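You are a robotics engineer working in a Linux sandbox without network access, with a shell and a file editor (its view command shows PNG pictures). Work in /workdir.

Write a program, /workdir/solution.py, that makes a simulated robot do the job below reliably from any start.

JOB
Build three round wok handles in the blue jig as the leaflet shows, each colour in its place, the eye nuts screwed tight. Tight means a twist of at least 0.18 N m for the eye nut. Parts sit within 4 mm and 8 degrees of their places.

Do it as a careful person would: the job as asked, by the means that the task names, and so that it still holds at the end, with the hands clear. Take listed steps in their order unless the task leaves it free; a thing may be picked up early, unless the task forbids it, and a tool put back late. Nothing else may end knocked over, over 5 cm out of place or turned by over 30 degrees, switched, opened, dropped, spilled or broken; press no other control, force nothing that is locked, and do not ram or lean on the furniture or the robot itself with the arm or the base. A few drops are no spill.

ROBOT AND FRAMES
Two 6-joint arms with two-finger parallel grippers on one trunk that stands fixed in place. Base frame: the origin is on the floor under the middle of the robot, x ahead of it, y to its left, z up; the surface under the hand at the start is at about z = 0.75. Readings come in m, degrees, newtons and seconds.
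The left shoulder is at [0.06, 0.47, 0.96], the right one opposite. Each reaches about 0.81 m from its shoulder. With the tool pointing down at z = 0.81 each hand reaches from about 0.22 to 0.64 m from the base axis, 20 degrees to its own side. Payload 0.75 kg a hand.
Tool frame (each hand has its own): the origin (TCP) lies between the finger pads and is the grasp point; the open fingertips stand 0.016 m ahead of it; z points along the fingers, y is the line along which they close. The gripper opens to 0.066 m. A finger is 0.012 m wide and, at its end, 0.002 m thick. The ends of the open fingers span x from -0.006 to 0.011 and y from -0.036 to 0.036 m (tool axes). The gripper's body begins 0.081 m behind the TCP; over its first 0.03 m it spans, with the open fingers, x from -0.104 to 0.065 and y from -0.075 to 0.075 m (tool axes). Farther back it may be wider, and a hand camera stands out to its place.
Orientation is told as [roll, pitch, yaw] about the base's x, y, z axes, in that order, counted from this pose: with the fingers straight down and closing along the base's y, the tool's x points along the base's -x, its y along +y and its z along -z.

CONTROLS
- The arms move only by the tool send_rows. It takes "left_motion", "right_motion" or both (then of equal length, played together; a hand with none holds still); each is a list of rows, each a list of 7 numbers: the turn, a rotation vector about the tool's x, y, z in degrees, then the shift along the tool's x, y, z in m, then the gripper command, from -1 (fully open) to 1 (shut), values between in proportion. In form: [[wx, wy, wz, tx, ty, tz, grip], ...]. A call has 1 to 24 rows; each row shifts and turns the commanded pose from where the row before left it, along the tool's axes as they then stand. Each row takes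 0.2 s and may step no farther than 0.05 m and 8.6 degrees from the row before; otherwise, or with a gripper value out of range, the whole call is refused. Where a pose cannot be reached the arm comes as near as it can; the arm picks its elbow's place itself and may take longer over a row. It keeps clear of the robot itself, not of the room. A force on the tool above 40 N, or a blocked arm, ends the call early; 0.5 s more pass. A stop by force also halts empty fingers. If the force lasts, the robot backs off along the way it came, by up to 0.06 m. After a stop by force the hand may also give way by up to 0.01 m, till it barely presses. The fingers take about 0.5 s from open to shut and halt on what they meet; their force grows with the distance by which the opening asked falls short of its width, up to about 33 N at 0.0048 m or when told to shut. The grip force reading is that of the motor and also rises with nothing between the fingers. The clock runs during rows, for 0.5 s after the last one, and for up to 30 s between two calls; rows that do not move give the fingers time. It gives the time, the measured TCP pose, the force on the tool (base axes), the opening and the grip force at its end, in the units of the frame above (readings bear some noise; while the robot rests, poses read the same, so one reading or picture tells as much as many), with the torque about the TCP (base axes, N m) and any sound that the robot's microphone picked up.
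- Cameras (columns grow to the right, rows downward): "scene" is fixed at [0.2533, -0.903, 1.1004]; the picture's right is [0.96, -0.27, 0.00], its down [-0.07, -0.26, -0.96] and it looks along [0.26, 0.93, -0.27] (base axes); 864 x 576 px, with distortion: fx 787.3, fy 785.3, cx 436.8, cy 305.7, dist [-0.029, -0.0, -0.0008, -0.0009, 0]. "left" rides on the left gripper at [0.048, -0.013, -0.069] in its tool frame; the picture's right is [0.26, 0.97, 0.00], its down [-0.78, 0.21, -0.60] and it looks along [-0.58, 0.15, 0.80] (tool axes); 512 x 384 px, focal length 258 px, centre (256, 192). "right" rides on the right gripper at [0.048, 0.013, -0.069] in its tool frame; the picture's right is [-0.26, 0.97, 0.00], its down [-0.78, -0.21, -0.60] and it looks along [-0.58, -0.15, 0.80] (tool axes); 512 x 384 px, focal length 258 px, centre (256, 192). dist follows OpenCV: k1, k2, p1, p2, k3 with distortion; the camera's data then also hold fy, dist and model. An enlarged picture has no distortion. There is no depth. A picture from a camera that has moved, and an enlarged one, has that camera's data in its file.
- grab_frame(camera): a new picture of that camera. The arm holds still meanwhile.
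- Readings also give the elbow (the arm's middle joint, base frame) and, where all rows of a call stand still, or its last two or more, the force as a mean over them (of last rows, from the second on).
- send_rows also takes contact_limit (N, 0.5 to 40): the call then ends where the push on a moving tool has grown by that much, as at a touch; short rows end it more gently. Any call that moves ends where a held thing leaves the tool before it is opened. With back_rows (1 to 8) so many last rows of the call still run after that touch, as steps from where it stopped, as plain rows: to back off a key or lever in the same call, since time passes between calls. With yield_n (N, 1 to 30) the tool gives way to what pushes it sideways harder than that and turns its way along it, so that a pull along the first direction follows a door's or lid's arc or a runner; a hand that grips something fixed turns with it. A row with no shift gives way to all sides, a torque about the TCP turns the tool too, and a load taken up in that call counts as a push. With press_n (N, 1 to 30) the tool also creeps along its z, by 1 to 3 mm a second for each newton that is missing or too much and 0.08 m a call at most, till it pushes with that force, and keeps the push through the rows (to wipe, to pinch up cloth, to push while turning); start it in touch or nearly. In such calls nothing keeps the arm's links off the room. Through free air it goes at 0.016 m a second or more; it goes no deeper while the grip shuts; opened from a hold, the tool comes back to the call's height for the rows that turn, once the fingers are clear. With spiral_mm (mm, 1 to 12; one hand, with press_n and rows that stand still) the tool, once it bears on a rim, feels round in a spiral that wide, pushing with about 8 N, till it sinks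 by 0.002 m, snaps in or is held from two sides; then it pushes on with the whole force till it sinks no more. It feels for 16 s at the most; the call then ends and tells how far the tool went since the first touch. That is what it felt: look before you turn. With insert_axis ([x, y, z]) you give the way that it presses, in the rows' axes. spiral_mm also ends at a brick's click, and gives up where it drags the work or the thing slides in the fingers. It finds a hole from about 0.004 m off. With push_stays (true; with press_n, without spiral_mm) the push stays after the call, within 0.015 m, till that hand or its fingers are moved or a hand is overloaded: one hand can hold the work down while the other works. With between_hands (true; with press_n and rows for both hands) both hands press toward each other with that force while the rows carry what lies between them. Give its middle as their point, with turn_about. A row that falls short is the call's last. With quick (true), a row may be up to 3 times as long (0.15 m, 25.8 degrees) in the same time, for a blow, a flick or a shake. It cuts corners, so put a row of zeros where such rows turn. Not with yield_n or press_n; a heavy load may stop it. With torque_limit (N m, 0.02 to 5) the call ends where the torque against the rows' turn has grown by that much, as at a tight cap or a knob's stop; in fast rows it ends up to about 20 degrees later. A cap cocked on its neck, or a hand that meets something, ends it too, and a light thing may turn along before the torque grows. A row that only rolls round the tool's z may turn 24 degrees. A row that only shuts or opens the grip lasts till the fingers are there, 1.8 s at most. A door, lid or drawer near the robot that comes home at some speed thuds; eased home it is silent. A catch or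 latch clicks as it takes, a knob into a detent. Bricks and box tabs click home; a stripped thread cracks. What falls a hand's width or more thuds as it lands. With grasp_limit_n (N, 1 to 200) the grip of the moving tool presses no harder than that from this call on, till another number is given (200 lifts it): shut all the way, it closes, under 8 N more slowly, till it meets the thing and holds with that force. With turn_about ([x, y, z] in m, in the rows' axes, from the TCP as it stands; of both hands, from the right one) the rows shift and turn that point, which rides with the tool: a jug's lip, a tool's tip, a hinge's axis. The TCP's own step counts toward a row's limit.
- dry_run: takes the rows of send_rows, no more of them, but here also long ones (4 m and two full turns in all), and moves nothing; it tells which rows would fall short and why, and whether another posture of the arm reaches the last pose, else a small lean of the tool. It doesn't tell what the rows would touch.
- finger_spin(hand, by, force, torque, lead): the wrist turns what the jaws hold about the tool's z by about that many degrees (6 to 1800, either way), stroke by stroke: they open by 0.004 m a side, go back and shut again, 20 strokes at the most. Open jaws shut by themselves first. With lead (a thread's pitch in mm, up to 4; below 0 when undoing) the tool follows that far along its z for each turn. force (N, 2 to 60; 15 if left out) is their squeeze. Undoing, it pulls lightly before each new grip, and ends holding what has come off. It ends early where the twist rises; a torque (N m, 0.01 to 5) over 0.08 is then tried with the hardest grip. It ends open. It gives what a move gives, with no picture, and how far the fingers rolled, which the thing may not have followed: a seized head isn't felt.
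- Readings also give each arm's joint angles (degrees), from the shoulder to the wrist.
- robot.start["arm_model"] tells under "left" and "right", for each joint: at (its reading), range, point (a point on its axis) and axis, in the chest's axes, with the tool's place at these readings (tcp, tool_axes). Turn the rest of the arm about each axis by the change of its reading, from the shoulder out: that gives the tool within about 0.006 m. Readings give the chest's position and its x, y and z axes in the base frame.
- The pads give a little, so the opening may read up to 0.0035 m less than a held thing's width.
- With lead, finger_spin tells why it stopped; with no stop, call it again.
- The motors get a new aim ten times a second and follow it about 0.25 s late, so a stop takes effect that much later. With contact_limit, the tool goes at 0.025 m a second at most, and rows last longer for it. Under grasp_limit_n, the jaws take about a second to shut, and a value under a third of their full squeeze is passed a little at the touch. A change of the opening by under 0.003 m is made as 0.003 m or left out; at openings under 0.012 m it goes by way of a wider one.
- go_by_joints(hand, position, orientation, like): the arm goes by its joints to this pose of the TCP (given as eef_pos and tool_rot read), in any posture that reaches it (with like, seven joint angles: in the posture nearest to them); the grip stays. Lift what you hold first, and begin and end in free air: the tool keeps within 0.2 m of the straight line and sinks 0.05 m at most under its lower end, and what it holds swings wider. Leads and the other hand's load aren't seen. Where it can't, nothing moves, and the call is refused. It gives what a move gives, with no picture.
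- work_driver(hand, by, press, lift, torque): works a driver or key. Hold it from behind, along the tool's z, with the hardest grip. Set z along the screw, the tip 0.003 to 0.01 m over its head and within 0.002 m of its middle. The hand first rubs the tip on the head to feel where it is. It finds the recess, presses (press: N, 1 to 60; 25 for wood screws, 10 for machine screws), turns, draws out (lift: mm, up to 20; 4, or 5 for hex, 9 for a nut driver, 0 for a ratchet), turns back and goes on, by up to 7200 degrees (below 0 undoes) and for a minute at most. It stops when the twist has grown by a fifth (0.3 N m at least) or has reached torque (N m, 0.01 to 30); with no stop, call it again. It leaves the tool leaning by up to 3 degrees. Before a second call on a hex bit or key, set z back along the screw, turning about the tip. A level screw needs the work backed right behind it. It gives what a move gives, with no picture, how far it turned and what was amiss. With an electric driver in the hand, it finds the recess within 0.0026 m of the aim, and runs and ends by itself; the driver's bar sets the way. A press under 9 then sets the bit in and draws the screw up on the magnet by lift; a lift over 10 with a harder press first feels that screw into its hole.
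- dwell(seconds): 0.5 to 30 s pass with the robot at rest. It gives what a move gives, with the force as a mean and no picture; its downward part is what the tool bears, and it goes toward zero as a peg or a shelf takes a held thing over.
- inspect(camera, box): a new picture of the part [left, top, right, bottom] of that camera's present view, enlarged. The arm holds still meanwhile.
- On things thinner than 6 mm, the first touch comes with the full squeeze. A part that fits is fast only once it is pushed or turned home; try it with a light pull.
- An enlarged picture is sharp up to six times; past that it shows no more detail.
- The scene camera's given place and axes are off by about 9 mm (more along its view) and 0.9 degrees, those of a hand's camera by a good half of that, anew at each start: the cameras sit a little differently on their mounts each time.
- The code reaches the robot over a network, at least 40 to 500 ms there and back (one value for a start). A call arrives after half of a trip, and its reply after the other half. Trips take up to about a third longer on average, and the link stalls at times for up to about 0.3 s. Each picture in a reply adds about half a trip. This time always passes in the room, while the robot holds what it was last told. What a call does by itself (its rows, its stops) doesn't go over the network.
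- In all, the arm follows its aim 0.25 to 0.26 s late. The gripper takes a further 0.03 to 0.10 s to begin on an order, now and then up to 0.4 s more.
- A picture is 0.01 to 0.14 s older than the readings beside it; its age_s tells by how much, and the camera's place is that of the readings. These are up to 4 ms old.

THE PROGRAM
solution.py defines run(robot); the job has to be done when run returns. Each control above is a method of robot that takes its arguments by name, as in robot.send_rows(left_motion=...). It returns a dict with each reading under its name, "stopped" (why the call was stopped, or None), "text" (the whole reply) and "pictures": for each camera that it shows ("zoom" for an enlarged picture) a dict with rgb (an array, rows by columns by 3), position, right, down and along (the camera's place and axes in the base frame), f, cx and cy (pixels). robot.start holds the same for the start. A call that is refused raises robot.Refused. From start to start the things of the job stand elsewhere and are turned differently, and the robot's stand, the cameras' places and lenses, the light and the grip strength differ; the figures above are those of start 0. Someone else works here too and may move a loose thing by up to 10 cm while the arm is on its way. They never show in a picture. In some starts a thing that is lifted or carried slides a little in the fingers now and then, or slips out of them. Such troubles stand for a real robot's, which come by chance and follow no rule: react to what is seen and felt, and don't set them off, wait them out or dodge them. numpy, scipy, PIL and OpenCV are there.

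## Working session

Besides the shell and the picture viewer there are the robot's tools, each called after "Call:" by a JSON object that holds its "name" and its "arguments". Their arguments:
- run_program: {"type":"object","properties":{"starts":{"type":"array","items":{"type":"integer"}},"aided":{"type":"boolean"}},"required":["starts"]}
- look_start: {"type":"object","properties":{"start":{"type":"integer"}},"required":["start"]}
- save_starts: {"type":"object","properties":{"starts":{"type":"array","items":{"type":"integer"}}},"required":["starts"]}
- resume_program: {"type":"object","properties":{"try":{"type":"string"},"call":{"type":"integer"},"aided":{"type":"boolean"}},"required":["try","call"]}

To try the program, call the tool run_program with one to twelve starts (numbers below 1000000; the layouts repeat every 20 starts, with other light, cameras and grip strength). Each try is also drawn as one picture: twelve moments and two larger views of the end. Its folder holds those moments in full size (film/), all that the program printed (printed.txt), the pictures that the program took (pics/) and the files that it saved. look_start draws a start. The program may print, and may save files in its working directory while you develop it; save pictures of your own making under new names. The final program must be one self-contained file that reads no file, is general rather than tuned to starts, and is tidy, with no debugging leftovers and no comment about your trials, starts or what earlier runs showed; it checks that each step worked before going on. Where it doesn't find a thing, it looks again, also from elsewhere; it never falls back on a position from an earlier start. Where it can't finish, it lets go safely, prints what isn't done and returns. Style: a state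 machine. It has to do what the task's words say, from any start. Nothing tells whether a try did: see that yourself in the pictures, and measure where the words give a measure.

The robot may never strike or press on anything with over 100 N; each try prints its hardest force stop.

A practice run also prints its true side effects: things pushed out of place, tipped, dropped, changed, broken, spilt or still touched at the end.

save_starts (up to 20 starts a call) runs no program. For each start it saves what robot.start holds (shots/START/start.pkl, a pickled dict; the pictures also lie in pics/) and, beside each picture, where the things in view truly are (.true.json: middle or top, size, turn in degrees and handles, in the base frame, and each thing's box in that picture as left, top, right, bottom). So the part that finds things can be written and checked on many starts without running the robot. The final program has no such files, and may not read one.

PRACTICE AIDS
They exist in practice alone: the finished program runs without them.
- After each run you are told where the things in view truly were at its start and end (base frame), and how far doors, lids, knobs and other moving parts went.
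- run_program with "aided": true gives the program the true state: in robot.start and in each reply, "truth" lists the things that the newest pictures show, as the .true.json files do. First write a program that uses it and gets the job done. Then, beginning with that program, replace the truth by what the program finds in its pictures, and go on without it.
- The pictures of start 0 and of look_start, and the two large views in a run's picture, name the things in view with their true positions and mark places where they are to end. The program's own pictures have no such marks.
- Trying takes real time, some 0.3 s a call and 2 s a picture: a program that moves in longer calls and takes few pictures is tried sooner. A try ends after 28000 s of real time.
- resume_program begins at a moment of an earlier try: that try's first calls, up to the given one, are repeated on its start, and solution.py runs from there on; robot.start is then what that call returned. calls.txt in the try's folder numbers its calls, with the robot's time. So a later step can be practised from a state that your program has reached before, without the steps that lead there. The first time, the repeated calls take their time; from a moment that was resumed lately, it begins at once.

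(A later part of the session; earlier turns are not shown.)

```bash
cd /workdir && md5sum solution.py runs/046_start*/solution.py && for d in runs/046_start*; do echo "== $d"; cat $d/printed.txt | cut -c1-220 | tail -40; done | head -220
```

```text
a39acf2036abfe989860493951114f28  solution.py
a39acf2036abfe989860493951114f28  runs/046_start172/solution.py
a39acf2036abfe989860493951114f28  runs/046_start173/solution.py
a39acf2036abfe989860493951114f28  runs/046_start174/solution.py
a39acf2036abfe989860493951114f28  runs/046_start175/solution.py
a39acf2036abfe989860493951114f28  runs/046_start176/solution.py
a39acf2036abfe989860493951114f28  runs/046_start177/solution.py
a39acf2036abfe989860493951114f28  runs/046_start178/solution.py
a39acf2036abfe989860493951114f28  runs/046_start179/solution.py
a39acf2036abfe989860493951114f28  runs/046_start180/solution.py
a39acf2036abfe989860493951114f28  runs/046_start181/solution.py
a39acf2036abfe989860493951114f28  runs/046_start185/solution.py
a39acf2036abfe989860493951114f28  runs/046_start190/solution.py
== runs/046_start172
The steel socket rod is at place 1.
The steel socket rod is at place 3.
The steel socket rod is at place 1.
The steel socket rod is at place 2.
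The steel socket rod is at place 1.
The steel flame guard is at place 3.
The steel flame guard is at place 2.
Trouble: the steel flame guard is not in the fingers
The steel flame guard is at place 1.
The black long grip is at place 3.
The green long grip is at place 2.
The beech long grip is at place 1.
The yellow grip band is at place 3.
The white grip band is at place 2.
The red grip band is at place 1.
The beech grip end is at place 3.
The black grip end is at place 2.
The green grip end is at place 1.
The chrome eye nut at place 3 is tight.
The chrome eye nut at place 2 is tight.
The chrome eye nut at place 1 is tight.
The three handles are built.
== runs/046_start173
The steel socket rod is at place 2.
The steel socket rod is at place 3.
The steel socket rod is at place 2.
The steel socket rod is at place 1.
The steel flame guard is at place 3.
The steel flame guard is at place 2.
Trouble: the steel flame guard is not in the fingers
The steel flame guard is at place 1.
The black long grip is at place 3.
The green long grip is at place 2.
The beech long grip is at place 1.
The yellow grip band is at place 3.
The white grip band is at place 2.
The red grip band is at place 1.
The beech grip end is at place 3.
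The black grip end is at place 2.
The green grip end is at place 1.
The chrome eye nut at place 3 is tight.
The chrome eye nut at place 2 is tight.
The chrome eye nut at place 1 is tight.
The three handles are built.
== runs/046_start174
The steel socket rod is at place 2.
The steel socket rod is at place 3.
The steel socket rod is at place 2.
The steel socket rod is at place 1.
The steel flame guard is at place 3.
The steel flame guard is at place 2.
The steel flame guard is at place 1.
The black long grip is at place 3.
The green long grip is at place 2.
The beech long grip is at place 1.
The yellow grip band is at place 3.
The white grip band is at place 2.
The red grip band is at place 1.
The beech grip end is at place 3.
The black grip end is at place 2.
Trouble: the green grip end is not where it was
The green grip end is at place 1.
The chrome eye nut at place 3 is tight.
The chrome eye nut at place 2 is tight.
The chrome eye nut at place 1 is tight.
The three handles are built.
== runs/046_start175
The steel socket rod is at place 2.
The steel socket rod is at place 3.
The steel socket rod is at place 2.
The steel socket rod is at place 1.
The steel flame guard is at place 3.
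The steel flame guard is at place 2.
The steel flame guard is at place 1.
The black long grip is at place 3.
The green long grip is at place 2.
The beech long grip is at place 1.
The yellow grip band is at place 3.
The white grip band is at place 2.
The red grip band is at place 1.
The beech grip end is at place 3.
The black grip end is at place 2.
The green grip end is at place 1.
The chrome eye nut at place 3 is tight.
The chrome eye nut at place 2 is tight.
The chrome eye nut at place 1 is tight.
The three handles are built.
== runs/046_start176
The steel socket rod is at place 2.
The steel socket rod is at place 3.
The steel socket rod is at place 2.
The steel socket rod is at place 1.
The steel flame guard is at place 3.
The steel flame guard is at place 2.
The steel flame guard is at place 1.
The black long grip is at place 3.
The green long grip is at place 2.
The beech long grip is at place 1.
The yellow grip band is at place 3.
The white grip band is at place 2.
The red grip band is at place 1.
The beech grip end is at place 3.
The black grip end is at place 2.
The green grip end is at place 1.
The chrome eye nut at place 3 is tight.
The chrome eye nut at place 2 is tight.
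The chrome eye nut at place 1 is tight.
The three handles are built.
== runs/046_start177
The steel socket rod is at place 2.
The steel socket rod is at place 3.
The steel socket rod is at place 2.
The steel socket rod is at place 1.
The steel flame guard is at place 3.
The steel flame guard is at place 2.
The steel flame guard is at place 1.
The black long grip is at place 3.
The green long grip is at place 2.
The beech long grip is at place 1.
The yellow grip band is at place 3.
The white grip band is at place 2.
The red grip band is at place 1.
The beech grip end is at place 3.
The black grip end is at place 2.
The green grip end is at place 1.
The chrome eye nut at place 3 is tight.
The chrome eye nut at place 2 is tight.
The chrome eye nut at place 1 is tight.
The three handles are built.
== runs/046_start178
The steel socket rod is at place 2.
The steel socket rod is at place 3.
The steel socket rod is at place 2.
The steel socket rod is at place 1.
The steel flame guard is at place 3.
The steel flame guard is at place 2.
The steel flame guard is at place 1.
The black long grip is at place 3.
Trouble: the green long grip has slid in the fingers
The green long grip is at place 2.
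The beech long grip is at place 1.
The yellow grip band is at place 3.
The white grip band is at place 2.
The red grip band is at place 1.
The beech grip end is at place 3.
The black grip end is at place 2.
The green grip end is at place 1.
The chrome eye nut at place 3 is tight.
Trouble: there is no free way for the right hand
The chrome eye nut at place 2 is tight.
The chrome eye nut at place 1 is tight.
The three handles are built.
== runs/046_start179
The steel socket rod is at place 2.
The steel socket rod is at place 3.
The steel socket rod is at place 2.
The steel socket rod is at place 1.
The steel flame guard is at place 3.
The steel flame guard is at place 2.
The steel flame guard is at place 1.
The black long grip is at place 3.
The green long grip is at place 2.
The beech long grip is at place 1.
The yellow grip band is at place 3.
The white grip band is at place 2.
The red grip band is at place 1.
The beech grip end is at place 3.
The black grip end is at place 2.
The green grip end is at place 1.
The chrome eye nut at place 3 is tight.
The chrome eye nut at place 2 is tight.
The chrome eye nut at place 1 is tight.
The three handles are built.
== runs/046_start180
The steel socket rod is at place 2.
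The steel socket rod is at place 3.
The steel socket rod is at place 2.
The steel socket rod is at place 1.
The steel flame guard is at place 3.
The steel flame guard is at place 2.
The steel flame guard is at place 1.
The black long grip is at place 3.
The green long grip is at place 2.
The beech long grip is at place 1.
The yellow grip band is at place 3.
The white grip band is at place 2.
The red grip band is at place 1.
The beech grip end is at place 3.
The black grip end is at place 2.
The green grip end is at place 1.
The chrome eye nut at place 3 is tight.
The chrome eye nut at place 2 is tight.
The chrome eye nut at place 1 is tight.
The three handles are built.
== runs/046_start181
Trouble: the steel flame guard is not where it was
The steel socket rod is at place 2.
The steel socket rod is at place 3.
The steel socket rod is at place 2.
The steel socket rod is at place 1.
The steel flame guard is at place 3.
The steel flame guard is at place 2.
The steel flame guard is at place 1.
The black long grip is at place 3.
The green long grip is at place 2.
The beech long grip is at place 1.
The yellow grip band is at place 3.
The white grip band is at place 2.
The red grip band is at place 1.
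The beech grip end is at place 3.
The black grip end is at place 2.
The green grip end is at place 1.
The chrome eye nut at place 3 is tight.
The chrome eye nut at place 2 is tight.
The chrome eye nut at place 1 is tight.
The three handles are built.
== runs/046_start185
The steel socket rod is at place 2.
The steel socket rod is at place 3.
```

```bash
cd /workdir && python3 -m py_compile solution.py && grep -nE "open\(|np\.load|pickle|truth|imwrite|\.save\(|start [0-9]|trial|earlier run" solution.py | head; sed -n 1,60p solution.py
```

```text
"""Builds three round wok handles in the blue jig, as the leaflet shows."""
from collections import namedtuple
from itertools import combinations, product

import cv2
import numpy as np
from scipy.optimize import least_squares
from scipy.spatial import ConvexHull
from scipy.spatial.transform import Rotation

MM = 1e-3
DEG = np.pi / 180
TABLE = 0.75
UP = np.array([0.0, 0.0, 1.0])
FINGERS_DOWN = np.diag([-1.0, 1.0, -1.0])


# ---------------------------------------------------------------- geometry

def turn(vector):
    return cv2.Rodrigues(np.asarray(vector, float))[0]


def turn_vector(matrix):
    return Rotation.from_matrix(matrix).as_rotvec()


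def frame(place=(0, 0, 0), axes=None):
    pose = np.eye(4)
    pose[:3, 3] = place
    if axes is not None:
        pose[:3, :3] = axes
    return pose


def frame_from_columns(place, columns):
    return frame(place, Rotation.from_matrix(np.transpose(columns)).as_matrix())


def inverse(pose):
    return frame(-pose[:3, :3].T @ pose[:3, 3], pose[:3, :3].T)


def nudge(six):
    return frame(six[:3], turn(six[3:6]))


def moved(pose, shift):
    return frame(shift) @ pose


def apply(pose, points):
    return np.asarray(points) @ pose[:3, :3].T + pose[:3, 3]


def unit(vectors):
    return vectors / np.maximum(np.linalg.norm(vectors, axis=-1, keepdims=True), 1e-12)


def difference(start, end):
```

```bash
cd /workdir && grep -n "is at place" solution.py; grep -n "^class \|^def run" solution.py; sed -n '/^class Job/,$p' solution.py | head -330
```

```text
1780:                print("The %s is at place %d." % (part, part.place + 1))
143:class Shape:
159:class Turned(Shape):
189:class SocketRod(Turned):
206:class EyeNut(Turned):
225:class Mouth(Shape):
233:class JigBlock(Shape):
259:class Fingers(Shape):
286:class View:
459:class Trouble(Exception):
463:class Arm:
799:class Part:
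867:class Hand:
1169:class Bench:
1473:class Builder(Bench):
1985:def run(robot):
```

Call:
{"name": "run_program", "arguments": {"starts": [202,203,204,206,207,208,209,211]}}

```text
start 202: the program ran to its end; ended at 2266 s after 943 calls; force stops 0; side effects: none; picture: runs/047_start202/film.png
truly, at the start (base frame, m): socket rod middle [0.623, 0.285, 0.834], turned -90.0 degrees; flame guard middle [0.554, 0.341, 0.756], turned -87.0 degrees; beech long grip middle [0.598, -0.297, 0.781], turned -122.0 degrees; red grip band middle [0.355, 0.055, 0.756], turned -101.0 degrees; green grip end middle [0.413, -0.387, 0.765], turned -61.0 degrees; socket rod middle [0.623, 0.225, 0.834], turned -90.0 degrees; flame guard middle [0.537, 0.258, 0.756], turned -103.0 degrees; green long grip middle [0.627, -0.399, 0.781], turned -78.0 degrees; white grip band middle [0.466, 0.292, 0.756], turned -77.0 degrees; black grip end middle [0.535, -0.301, 0.765], turned -69.0 degrees; socket rod middle [0.623, 0.165, 0.834], turned -90.0 degrees; flame guard middle [0.605, 0.05, 0.756], turned -117.0 degrees; black long grip middle [0.632, -0.203, 0.781], turned -80.0 degrees; yellow grip band middle [0.443, 0.144, 0.756], turned -107.0 degrees; beech grip end middle [0.427, -0.112, 0.765], turned -81.0 degrees; eye nut middle [0.363, -0.177, 0.77], turned -57.0 degrees
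truly, at the end (base frame, m): socket rod middle [0.498, -0.115, 0.836], turned -93.0 degrees; flame guard middle [0.498, 0.055, 0.797], turned -144.0 degrees; beech long grip middle [0.498, 0.055, 0.834], turned -72.0 degrees; red grip band middle [0.498, 0.055, 0.871], turned -100.0 degrees; green grip end middle [0.498, 0.055, 0.892], turned 22.0 degrees; socket rod middle [0.498, -0.03, 0.836], turned -93.0 degrees; flame guard middle [0.498, -0.029, 0.797], turned 179.0 degrees; green long grip middle [0.498, -0.029, 0.834], turned -43.0 degrees; white grip band middle [0.498, -0.029, 0.871], turned -61.0 degrees; black grip end middle [0.498, -0.029, 0.892], turned -29.0 degrees; socket rod middle [0.498, 0.055, 0.836], turned -93.0 degrees; flame guard middle [0.498, -0.115, 0.797], turned 138.0 degrees; black long grip middle [0.498, -0.115, 0.834], turned -81.0 degrees; yellow grip band middle [0.498, -0.115, 0.871], turned -170.0 degrees; beech grip end middle [0.498, -0.115, 0.892], turned -104.0 degrees; eye nut middle [0.498, -0.03, 0.927], turned -164.0 degrees
The steel socket rod is at place 2.
The steel socket rod is at place 3.
The steel socket rod is at place 2.
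The steel socket rod is at place 1.
Trouble: the steel flame guard is not where it was
The steel flame guard is at place 3.
The steel flame guard is at place 2.
The steel flame guard is at place 1.
The black long grip is at place 3.
The green long grip is at place 2.
The beech long grip is at place 1.
The yellow grip band is at place 3.
The white grip band is at place 2.
The red grip band is at place 1.
The beech grip end is at place 3.
The black grip end is at place 2.
The green grip end is at place 1.
The chrome eye nut at place 3 is tight.
The chrome eye nut at place 2 is tight.
The chrome eye nut at place 1 is tight.
The three handles are built.

start 203: the program ran to its end; ended at 2347 s after 1033 calls; force stops 0; side effects: none; picture: runs/047_start203/film.png
truly, at the start (base frame, m): socket rod middle [0.623, 0.285, 0.834], turned -90.0 degrees; flame guard middle [0.539, 0.294, 0.756], turned -74.0 degrees; beech long grip middle [0.625, -0.273, 0.781], turned -105.0 degrees; red grip band middle [0.337, 0.033, 0.756], turned -119.0 degrees; green grip end middle [0.628, -0.345, 0.765], turned -87.0 degrees; socket rod middle [0.623, 0.225, 0.834], turned -90.0 degrees; flame guard middle [0.534, 0.218, 0.756], turned -93.0 degrees; green long grip middle [0.546, -0.412, 0.781], turned -87.0 degrees; white grip band middle [0.332, 0.273, 0.756], turned -89.0 degrees; black grip end middle [0.557, -0.332, 0.765], turned -85.0 degrees; socket rod middle [0.623, 0.165, 0.834], turned -90.0 degrees; flame guard middle [0.424, 0.089, 0.756], turned -79.0 degrees; black long grip middle [0.593, -0.154, 0.781], turned -112.0 degrees; yellow grip band middle [0.463, 0.193, 0.756], turned -85.0 degrees; beech grip end middle [0.405, -0.252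, 0.765], turned -112.0 degrees; eye nut middle [0.326, -0.196, 0.77], turned -68.0 degrees
truly, at the end (base frame, m): socket rod middle [0.498, -0.115, 0.836], turned -93.0 degrees; flame guard middle [0.498, 0.055, 0.797], turned -121.0 degrees; beech long grip middle [0.498, 0.055, 0.834], turned -39.0 degrees; red grip band middle [0.498, 0.055, 0.871], turned -113.0 degrees; green grip end middle [0.498, 0.055, 0.892], turned -20.0 degrees; socket rod middle [0.498, -0.03, 0.836], turned -93.0 degrees; flame guard middle [0.498, -0.029, 0.797], turned -73.0 degrees; green long grip middle [0.498, -0.03, 0.834], turned -22.0 degrees; white grip band middle [0.498, -0.03, 0.871], turned -46.0 degrees; black grip end middle [0.498, -0.03, 0.892], turned -65.0 degrees; socket rod middle [0.498, 0.055, 0.836], turned -93.0 degrees; flame guard middle [0.498, -0.115, 0.797], turned -119.0 degrees; black long grip middle [0.498, -0.115, 0.834], turned -139.0 degrees; yellow grip band middle [0.498, -0.115, 0.871], turned -120.0 degrees; beech grip end middle [0.498, -0.115, 0.892], turned -127.0 degrees; eye nut middle [0.498, -0.03, 0.927], turned -156.0 degrees
The steel socket rod is at place 2.
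The steel socket rod is at place 3.
The steel socket rod is at place 2.
The steel socket rod is at place 1.
The steel flame guard is at place 3.
Trouble: the steel flame guard is not in the fingers
The steel flame guard is at place 2.
The steel flame guard is at place 1.
The black long grip is at place 3.
The green long grip is at place 2.
Trouble: the beech long grip is not in the fingers
Trouble: the green grip end is not in the fingers
Trouble: the green grip end is not in the fingers
The beech long grip is at place 1.
The yellow grip band is at place 3.
The white grip band is at place 2.
The red grip band is at place 1.
The beech grip end is at place 3.
The black grip end is at place 2.
The green grip end is at place 1.
The chrome eye nut at place 3 is tight.
The chrome eye nut at place 2 is tight.
The chrome eye nut at place 1 is tight.
The three handles are built.

start 204: the program ran to its end; ended at 2222 s after 978 calls; force stops 0; side effects: none; picture: runs/047_start204/film.png
truly, at the start (base frame, m): socket rod middle [0.623, 0.285, 0.834], turned -90.0 degrees; flame guard middle [0.557, 0.342, 0.756], turned -69.0 degrees; beech long grip middle [0.605, -0.276, 0.781], turned -119.0 degrees; red grip band middle [0.349, 0.079, 0.756], turned -128.0 degrees; green grip end middle [0.543, -0.358, 0.765], turned -106.0 degrees; socket rod middle [0.623, 0.225, 0.834], turned -90.0 degrees; flame guard middle [0.527, 0.216, 0.756], turned -84.0 degrees; green long grip middle [0.721, -0.309, 0.781], turned -107.0 degrees; white grip band middle [0.396, 0.156, 0.756], turned -65.0 degrees; black grip end middle [0.549, -0.291, 0.765], turned -75.0 degrees; socket rod middle [0.623, 0.165, 0.834], turned -90.0 degrees; flame guard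 middle [0.578, 0.088, 0.756], turned -68.0 degrees; black long grip middle [0.638, -0.17, 0.781], turned -121.0 degrees; yellow grip band middle [0.35, 0.232, 0.756], turned -75.0 degrees; beech grip end middle [0.595, -0.093, 0.765], turned -124.0 degrees; eye nut middle [0.48, -0.238, 0.77], turned -104.0 degrees
truly, at the end (base frame, m): socket rod middle [0.498, -0.115, 0.836], turned -94.0 degrees; flame guard middle [0.498, -0.115, 0.797], turned 175.0 degrees; beech long grip middle [0.497, 0.055, 0.834], turned -80.0 degrees; red grip band middle [0.497, 0.055, 0.871], turned -120.0 degrees; green grip end middle [0.497, 0.055, 0.892], turned -131.0 degrees; socket rod middle [0.498, -0.03, 0.836], turned -93.0 degrees; flame guard middle [0.498, -0.03, 0.797], turned -102.0 degrees; green long grip middle [0.498, -0.03, 0.834], turned -73.0 degrees; white grip band middle [0.498, -0.03, 0.871], turned -37.0 degrees; black grip end middle [0.498, -0.03, 0.892], turned -48.0 degrees; socket rod middle [0.498, 0.055, 0.836], turned -94.0 degrees; flame guard middle [0.497, 0.055, 0.797], turned -143.0 degrees; black long grip middle [0.498, -0.115, 0.834], turned -135.0 degrees; yellow grip band middle [0.498, -0.115, 0.871], turned -145.0 degrees; beech grip end middle [0.498, -0.115, 0.892], turned 153.0 degrees; eye nut middle [0.498, -0.115, 0.927], turned -170.0 degrees
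The steel socket rod is at place 2.
The steel socket rod is at place 3.
The steel socket rod is at place 2.
The steel socket rod is at place 1.
The steel flame guard is at place 3.
The steel flame guard is at place 2.
The steel flame guard is at place 1.
The black long grip is at place 3.
The green long grip is at place 2.
The beech long grip is at place 1.
Trouble: the yellow grip band is not where it was
The yellow grip band is at place 3.
The white grip band is at place 2.
The red grip band is at place 1.
The beech grip end is at place 3.
The black grip end is at place 2.
The green grip end is at place 1.
The chrome eye nut at place 3 is tight.
The chrome eye nut at place 2 is tight.
The chrome eye nut at place 1 is tight.
The three handles are built.

start 206: the program ran to its end; ended at 2015 s after 940 calls; force stops 0; side effects: none; picture: runs/047_start206/film.png
truly, at the start (base frame, m): socket rod middle [0.623, 0.285, 0.834], turned -90.0 degrees; flame guard middle [0.528, 0.305, 0.756], turned -75.0 degrees; beech long grip middle [0.665, -0.221, 0.781], turned -103.0 degrees; red grip band middle [0.586, 0.046, 0.756], turned -58.0 degrees; green grip end middle [0.521, -0.405, 0.765], turned -106.0 degrees; socket rod middle [0.623, 0.225, 0.834], turned -90.0 degrees; flame guard middle [0.418, 0.096, 0.756], turned -96.0 degrees; green long grip middle [0.586, -0.393, 0.781], turned -117.0 degrees; white grip band middle [0.406, 0.256, 0.756], turned -74.0 degrees; black grip end middle [0.474, -0.203, 0.765], turned -66.0 degrees; socket rod middle [0.623, 0.165, 0.834], turned -90.0 degrees; flame guard middle [0.543, 0.19, 0.756], turned -56.0 degrees; black long grip middle [0.616, -0.204, 0.781], turned -93.0 degrees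; yellow grip band middle [0.425, 0.18, 0.756], turned -104.0 degrees; beech grip end middle [0.54, -0.254, 0.765], turned -59.0 degrees; eye nut middle [0.379, -0.173, 0.77], turned -129.0 degrees
truly, at the end (base frame, m): socket rod middle [0.498, -0.115, 0.836], turned -94.0 degrees; flame guard middle [0.498, 0.055, 0.797], turned -118.0 degrees; beech long grip middle [0.498, 0.055, 0.834], turned -77.0 degrees; red grip band middle [0.498, 0.055, 0.871], turned -81.0 degrees; green grip end middle [0.498, 0.055, 0.892], turned -113.0 degrees; socket rod middle [0.498, -0.03, 0.836], turned -93.0 degrees; flame guard middle [0.498, -0.115, 0.797], turned -125.0 degrees; green long grip middle [0.498, -0.03, 0.834], turned 8.0 degrees; white grip band middle [0.498, -0.03, 0.871], turned -31.0 degrees; black grip end middle [0.498, -0.03, 0.892], turned -39.0 degrees; socket rod middle [0.498, 0.055, 0.836], turned -94.0 degrees; flame guard middle [0.498, -0.03, 0.797], turned -65.0 degrees; black long grip middle [0.498, -0.114, 0.834], turned -92.0 degrees; yellow grip band middle [0.498, -0.115, 0.871], turned -152.0 degrees; beech grip end middle [0.498, -0.115, 0.892], turned -44.0 degrees; eye nut middle [0.498, -0.115, 0.927], turned -178.0 degrees
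The steel socket rod is at place 2.
The steel socket rod is at place 3.
The steel socket rod is at place 2.
The steel socket rod is at place 1.
The steel flame guard is at place 3.
The steel flame guard is at place 2.
The steel flame guard is at place 1.
The black long grip is at place 3.
Trouble: the green long grip is not in the fingers
The green long grip is at place 2.
The beech long grip is at place 1.
The yellow grip band is at place 3.
The white grip band is at place 2.
The red grip band is at place 1.
The beech grip end is at place 3.
The black grip end is at place 2.
The green grip end is at place 1.
The chrome eye nut at place 3 is tight.
The chrome eye nut at place 2 is tight.
The chrome eye nut at place 1 is tight.
The three handles are built.

start 207: the program ran to its end; ended at 1969 s after 963 calls; force stops 0; side effects: none; picture: runs/047_start207/film.png
truly, at the start (base frame, m): socket rod middle [0.623, 0.285, 0.834], turned -90.0 degrees; flame guard middle [0.544, 0.333, 0.756], turned -101.0 degrees; beech long grip middle [0.589, -0.215, 0.781], turned -95.0 degrees; red grip band middle [0.435, 0.099, 0.756], turned -116.0 degrees; green grip end middle [0.416, -0.293, 0.765], turned -90.0 degrees; socket rod middle [0.623, 0.225, 0.834], turned -90.0 degrees; flame guard middle [0.552, 0.262, 0.756], turned -79.0 degrees; green long grip middle [0.713, -0.359, 0.781], turned -65.0 degrees; white grip band middle [0.399, 0.2, 0.756], turned -80.0 degrees; black grip end middle [0.537, -0.273, 0.765], turned -101.0 degrees; socket rod middle [0.623, 0.165, 0.834], turned -90.0 degrees; flame guard middle [0.562, 0.182, 0.756], turned -88.0 degrees; black long grip middle [0.586, -0.136, 0.781], turned -73.0 degrees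; yellow grip band middle [0.578, 0.111, 0.756], turned -55.0 degrees; beech grip end middle [0.537, -0.213, 0.765], turned -102.0 degrees; eye nut middle [0.459, -0.216, 0.77], turned -60.0 degrees
truly, at the end (base frame, m): socket rod middle [0.498, -0.115, 0.836], turned -94.0 degrees; flame guard middle [0.498, 0.055, 0.797], turned -155.0 degrees; beech long grip middle [0.498, 0.055, 0.834], turned -148.0 degrees; red grip band middle [0.498, 0.055, 0.871], turned -128.0 degrees; green grip end middle [0.498, 0.055, 0.892], turned -137.0 degrees; socket rod middle [0.498, -0.03, 0.836], turned -94.0 degrees; flame guard middle [0.498, -0.03, 0.797], turned -113.0 degrees; green long grip middle [0.498, -0.029, 0.834], turned -40.0 degrees; white grip band middle [0.498, -0.03, 0.871], turned -73.0 degrees; black grip end middle [0.498, -0.03, 0.892], turned -91.0 degrees; socket rod middle [0.498, 0.055, 0.836], turned -93.0 degrees; flame guard middle [0.498, -0.115, 0.797], turned -174.0 degrees; black long grip middle [0.497, -0.115, 0.834], turned -87.0 degrees; yellow grip band middle [0.497, -0.115, 0.871], turned -123.0 degrees; beech grip end middle [0.498, -0.115, 0.892], turned -165.0 degrees; eye nut middle [0.498, 0.055, 0.927], turned -69.0 degrees
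The steel socket rod is at place 2.
The steel socket rod is at place 3.
The steel socket rod is at place 2.
The steel socket rod is at place 1.
The steel flame guard is at place 3.
The steel flame guard is at place 2.
The steel flame guard is at place 1.
The black long grip is at place 3.
The green long grip is at place 2.
The beech long grip is at place 1.
The yellow grip band is at place 3.
The white grip band is at place 2.
The red grip band is at place 1.
The beech grip end is at place 3.
The black grip end is at place 2.
The green grip end is at place 1.
The chrome eye nut at place 3 is tight.
The chrome eye nut at place 2 is tight.
The chrome eye nut at place 1 is tight.
The three handles are built.

start 208: the program ran to its end; ended at 2070 s after 930 calls; force stops 0; side effects: none; picture: runs/047_start208/film.png
truly, at the start (base frame, m): socket rod middle [0.623, 0.285, 0.834], turned -90.0 degrees; flame guard middle [0.532, 0.32, 0.756], turned -68.0 degrees; beech long grip middle [0.737, -0.236, 0.781], turned -95.0 degrees; red grip band middle [0.548, 0.159, 0.756], turned -69.0 degrees; green grip end middle [0.459, -0.343, 0.765], turned -100.0 degrees; socket rod middle [0.623, 0.225, 0.834], turned -90.0 degrees; flame guard middle [0.534, 0.232, 0.756], turned -76.0 degrees; green long grip middle [0.628, -0.378, 0.781], turned -59.0 degrees; white grip band middle [0.394, 0.249, 0.756], turned -51.0 degrees; black grip end middle [0.602, -0.316, 0.765], turned -95.0 degrees; socket rod middle [0.623, 0.165, 0.834], turned -90.0 degrees; flame guard middle [0.647, 0.095, 0.756], turned -74.0 degrees; black long grip middle [0.617, -0.204, 0.781], turned -116.0 degrees; yellow grip band middle [0.417, 0.196, 0.756],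 turned -88.0 degrees; beech grip end middle [0.593, -0.141, 0.765], turned -61.0 degrees; eye nut middle [0.35, -0.206, 0.77], turned -117.0 degrees
truly, at the end (base frame, m): socket rod middle [0.498, -0.115, 0.836], turned -93.0 degrees; flame guard middle [0.498, 0.055, 0.797], turned -116.0 degrees; beech long grip middle [0.498, 0.055, 0.834], turned -88.0 degrees; red grip band middle [0.498, 0.055, 0.871], turned -88.0 degrees; green grip end middle [0.498, 0.055, 0.892], turned -141.0 degrees; socket rod middle [0.498, -0.03, 0.836], turned -94.0 degrees; flame guard middle [0.499, -0.03, 0.797], turned -133.0 degrees; green long grip middle [0.498, -0.03, 0.834], turned -45.0 degrees; white grip band middle [0.498, -0.03, 0.871], turned -42.0 degrees; black grip end middle [0.498, -0.03, 0.892], turned -87.0 degrees; socket rod middle [0.498, 0.055, 0.836], turned -93.0 degrees; flame guard middle [0.498, -0.114, 0.797], turned 112.0 degrees; black long grip middle [0.498, -0.114, 0.834], turned -124.0 degrees; yellow grip band middle [0.498, -0.114, 0.871], turned -160.0 degrees; beech grip end middle [0.498, -0.114, 0.892], turned -60.0 degrees; eye nut middle [0.498, -0.115, 0.927], turned -178.0 degrees
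The steel socket rod is at place 2.
The steel socket rod is at place 3.
The steel socket rod is at place 2.
The steel socket rod is at place 1.
Trouble: the steel flame guard is not where it was
The steel flame guard is at place 3.
The steel flame guard is at place 2.
The steel flame guard is at place 1.
The black long grip is at place 3.
The green long grip is at place 2.
The beech long grip is at place 1.
The yellow grip band is at place 3.
The white grip band is at place 2.
The red grip band is at place 1.
The beech grip end is at place 3.
The black grip end is at place 2.
The green grip end is at place 1.
The chrome eye nut at place 3 is tight.
The chrome eye nut at place 2 is tight.
The chrome eye nut at place 1 is tight.
The three handles are built.

start 209: the program ran to its end; ended at 1690 s after 827 calls; force stops 0; side effects: none; picture: runs/047_start209/film.png
truly, at the start (base frame, m): socket rod middle [0.623, 0.285, 0.834], turned -90.0 degrees; flame guard middle [0.554, 0.32, 0.756], turned -87.0 degrees; beech long grip middle [0.633, -0.299, 0.781], turned -114.0 degrees; red grip band middle [0.373, 0.049, 0.756], turned -119.0 degrees; green grip end middle [0.539, -0.402, 0.765], turned -102.0 degrees; socket rod middle [0.623, 0.225, 0.834], turned -90.0 degrees; flame guard middle [0.552, 0.232, 0.756], turned -86.0 degrees; green long grip middle [0.666, -0.363, 0.781], turned -104.0 degrees; white grip band middle [0.412, 0.248, 0.756], turned -98.0 degrees; black grip end middle [0.563, -0.321, 0.765], turned -119.0 degrees; socket rod middle [0.623, 0.165, 0.834], turned -90.0 degrees; flame guard middle [0.614, 0.086, 0.756], turned -69.0 degrees; black long grip middle [0.61, -0.113, 0.781], turned -99.0 degrees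; yellow grip band middle [0.438, 0.169, 0.756], turned -75.0 degrees; beech grip end middle [0.561, -0.194, 0.765], turned -62.0 degrees; eye nut middle [0.448, -0.224, 0.77], turned -98.0 degrees
truly, at the end (base frame, m): socket rod middle [0.498, -0.115, 0.836], turned -91.0 degrees; flame guard middle [0.498, -0.03, 0.797], turned -62.0 degrees; beech long grip middle [0.633, -0.299, 0.781], turned -114.0 degrees; red grip band middle [0.373, 0.049, 0.756], turned -119.0 degrees; green grip end middle [0.539, -0.402, 0.765], turned -102.0 degrees; socket rod middle [0.498, -0.03, 0.836], turned -90.0 degrees; flame guard middle [0.497, -0.115, 0.797], turned -159.0 degrees; green long grip middle [0.3, -0.208, 0.765], turned 77.0 degrees; white grip band middle [0.412, 0.248, 0.756], turned -98.0 degrees; black grip end middle [0.563, -0.321, 0.765], turned -119.0 degrees; socket rod middle [0.498, 0.055, 0.836], turned -90.0 degrees; flame guard middle [0.498, 0.056, 0.797], turned -79.0 degrees; black long grip middle [0.499, -0.115, 0.834], turned -122.0 degrees; yellow grip band middle [0.438, 0.169, 0.756], turned -75.0 degrees; beech grip end middle [0.561, -0.194, 0.765], turned -62.0 degrees; eye nut middle [0.448, -0.224, 0.77], turned -98.0 degrees
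The steel socket rod is at place 2.
The steel socket rod is at place 3.
The steel socket rod is at place 2.
The steel socket rod is at place 1.
The steel flame guard is at place 3.
The steel flame guard is at place 2.
The steel flame guard is at place 1.
The black long grip is at place 3.
Trouble: the green long grip is not in the fingers
Trouble: the green long grip is not in the fingers
Trouble: the green long grip is not in the fingers
Trouble: the green long grip is not in the fingers
Trouble: the green long grip is not in the fingers
Trouble: the green long grip is not in the fingers
Trouble: the green long grip is not in the fingers
Trouble: the green long grip is not in the fingers
Trouble: the green long grip is not in the fingers
Trouble: the green long grip is not in the fingers
Trouble: the green long grip is not in the fingers
Trouble: the green long grip is not in the fingers
Trouble: the green long grip is not in the fingers
Trouble: the green long grip is not in the fingers
Trouble: the green long grip is not in the fingers
Trouble: the green long grip is not in the fingers
Not done: long grip at place 1, long grip at place 2, grip band at place 1, grip band at place 2, grip band at place 3, grip end at place 1, grip end at place 2, grip end at place 3, eye nut at place 1, eye nut at place 2, eye nut at place 3.

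start 211: the program ran to its end; ended at 2152 s after 946 calls; force stops 0; side effects: none; picture: runs/047_start211/film.png
truly, at the start (base frame, m): socket rod middle [0.623, 0.285, 0.834], turned -90.0 degrees; flame guard middle [0.523, 0.282, 0.756], turned -100.0 degrees; beech long grip middle [0.666, -0.244, 0.781], turned -54.0 degrees; red grip band middle [0.445, 0.142, 0.756], turned -105.0 degrees; green grip end middle [0.474, -0.375, 0.765], turned -73.0 degrees; socket rod middle [0.623, 0.225, 0.834], turned -90.0 degrees; flame guard middle [0.527, 0.216, 0.756], turned -94.0 degrees; green long grip middle [0.722, -0.305, 0.781], turned -86.0 degrees; white grip band middle [0.368, 0.317, 0.756], turned -59.0 degrees; black grip end middle [0.457, -0.268, 0.765], turned -59.0 degrees; socket rod middle [0.623, 0.165, 0.834], turned -90.0 degrees; flame guard middle [0.527, 0.146, 0.756], turned -108.0 degrees; black long grip middle [0.579, -0.135, 0.781], turned -88.0 degrees; yellow grip band middle [0.392, 0.173, 0.756], turned -72.0 degrees; beech grip end middle [0.517, -0.22, 0.765], turned -115.0 degrees; eye nut middle [0.414, -0.097, 0.77], turned -81.0 degrees
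truly, at the end (base frame, m): socket rod middle [0.498, -0.115, 0.836], turned -93.0 degrees; flame guard middle [0.498, -0.115, 0.797], turned 160.0 degrees; beech long grip middle [0.498, 0.055, 0.834], turned -38.0 degrees; red grip band middle [0.498, 0.055, 0.871], turned -119.0 degrees; green grip end middle [0.499, 0.055, 0.892], turned -109.0 degrees; socket rod middle [0.498, -0.03, 0.836], turned -93.0 degrees; flame guard middle [0.498, 0.055, 0.797], turned -137.0 degrees; green long grip middle [0.499, -0.03, 0.834], turned -115.0 degrees; white grip band middle [0.498, -0.03, 0.871], turned -35.0 degrees; black grip end middle [0.498, -0.03, 0.892], turned -27.0 degrees; socket rod middle [0.498, 0.055, 0.836], turned -93.0 degrees; flame guard middle [0.498, -0.03, 0.797], turned -115.0 degrees; black long grip middle [0.498, -0.115, 0.834], turned -106.0 degrees; beech grip end middle [0.498, -0.115, 0.892], turned -133.0 degrees; eye nut middle [0.498, 0.055, 0.927], turned -71.0 degrees; eye nut middle [0.498, -0.115, 0.927], turned -160.0 degrees
The steel socket rod is at place 2.
The steel socket rod is at place 3.
The steel socket rod is at place 2.
The steel socket rod is at place 1.
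The steel flame guard is at place 3.
The steel flame guard is at place 2.
The steel flame guard is at place 1.
The black long grip is at place 3.
The green long grip is at place 2.
The beech long grip is at place 1.
The yellow grip band is at place 3.
The white grip band is at place 2.
The red grip band is at place 1.
The beech grip end is at place 3.
The black grip end is at place 2.
The green grip end is at place 1.
The chrome eye nut at place 3 is tight.
The chrome eye nut at place 2 is tight.
The chrome eye nut at place 1 is tight.
The three handles are built.
```

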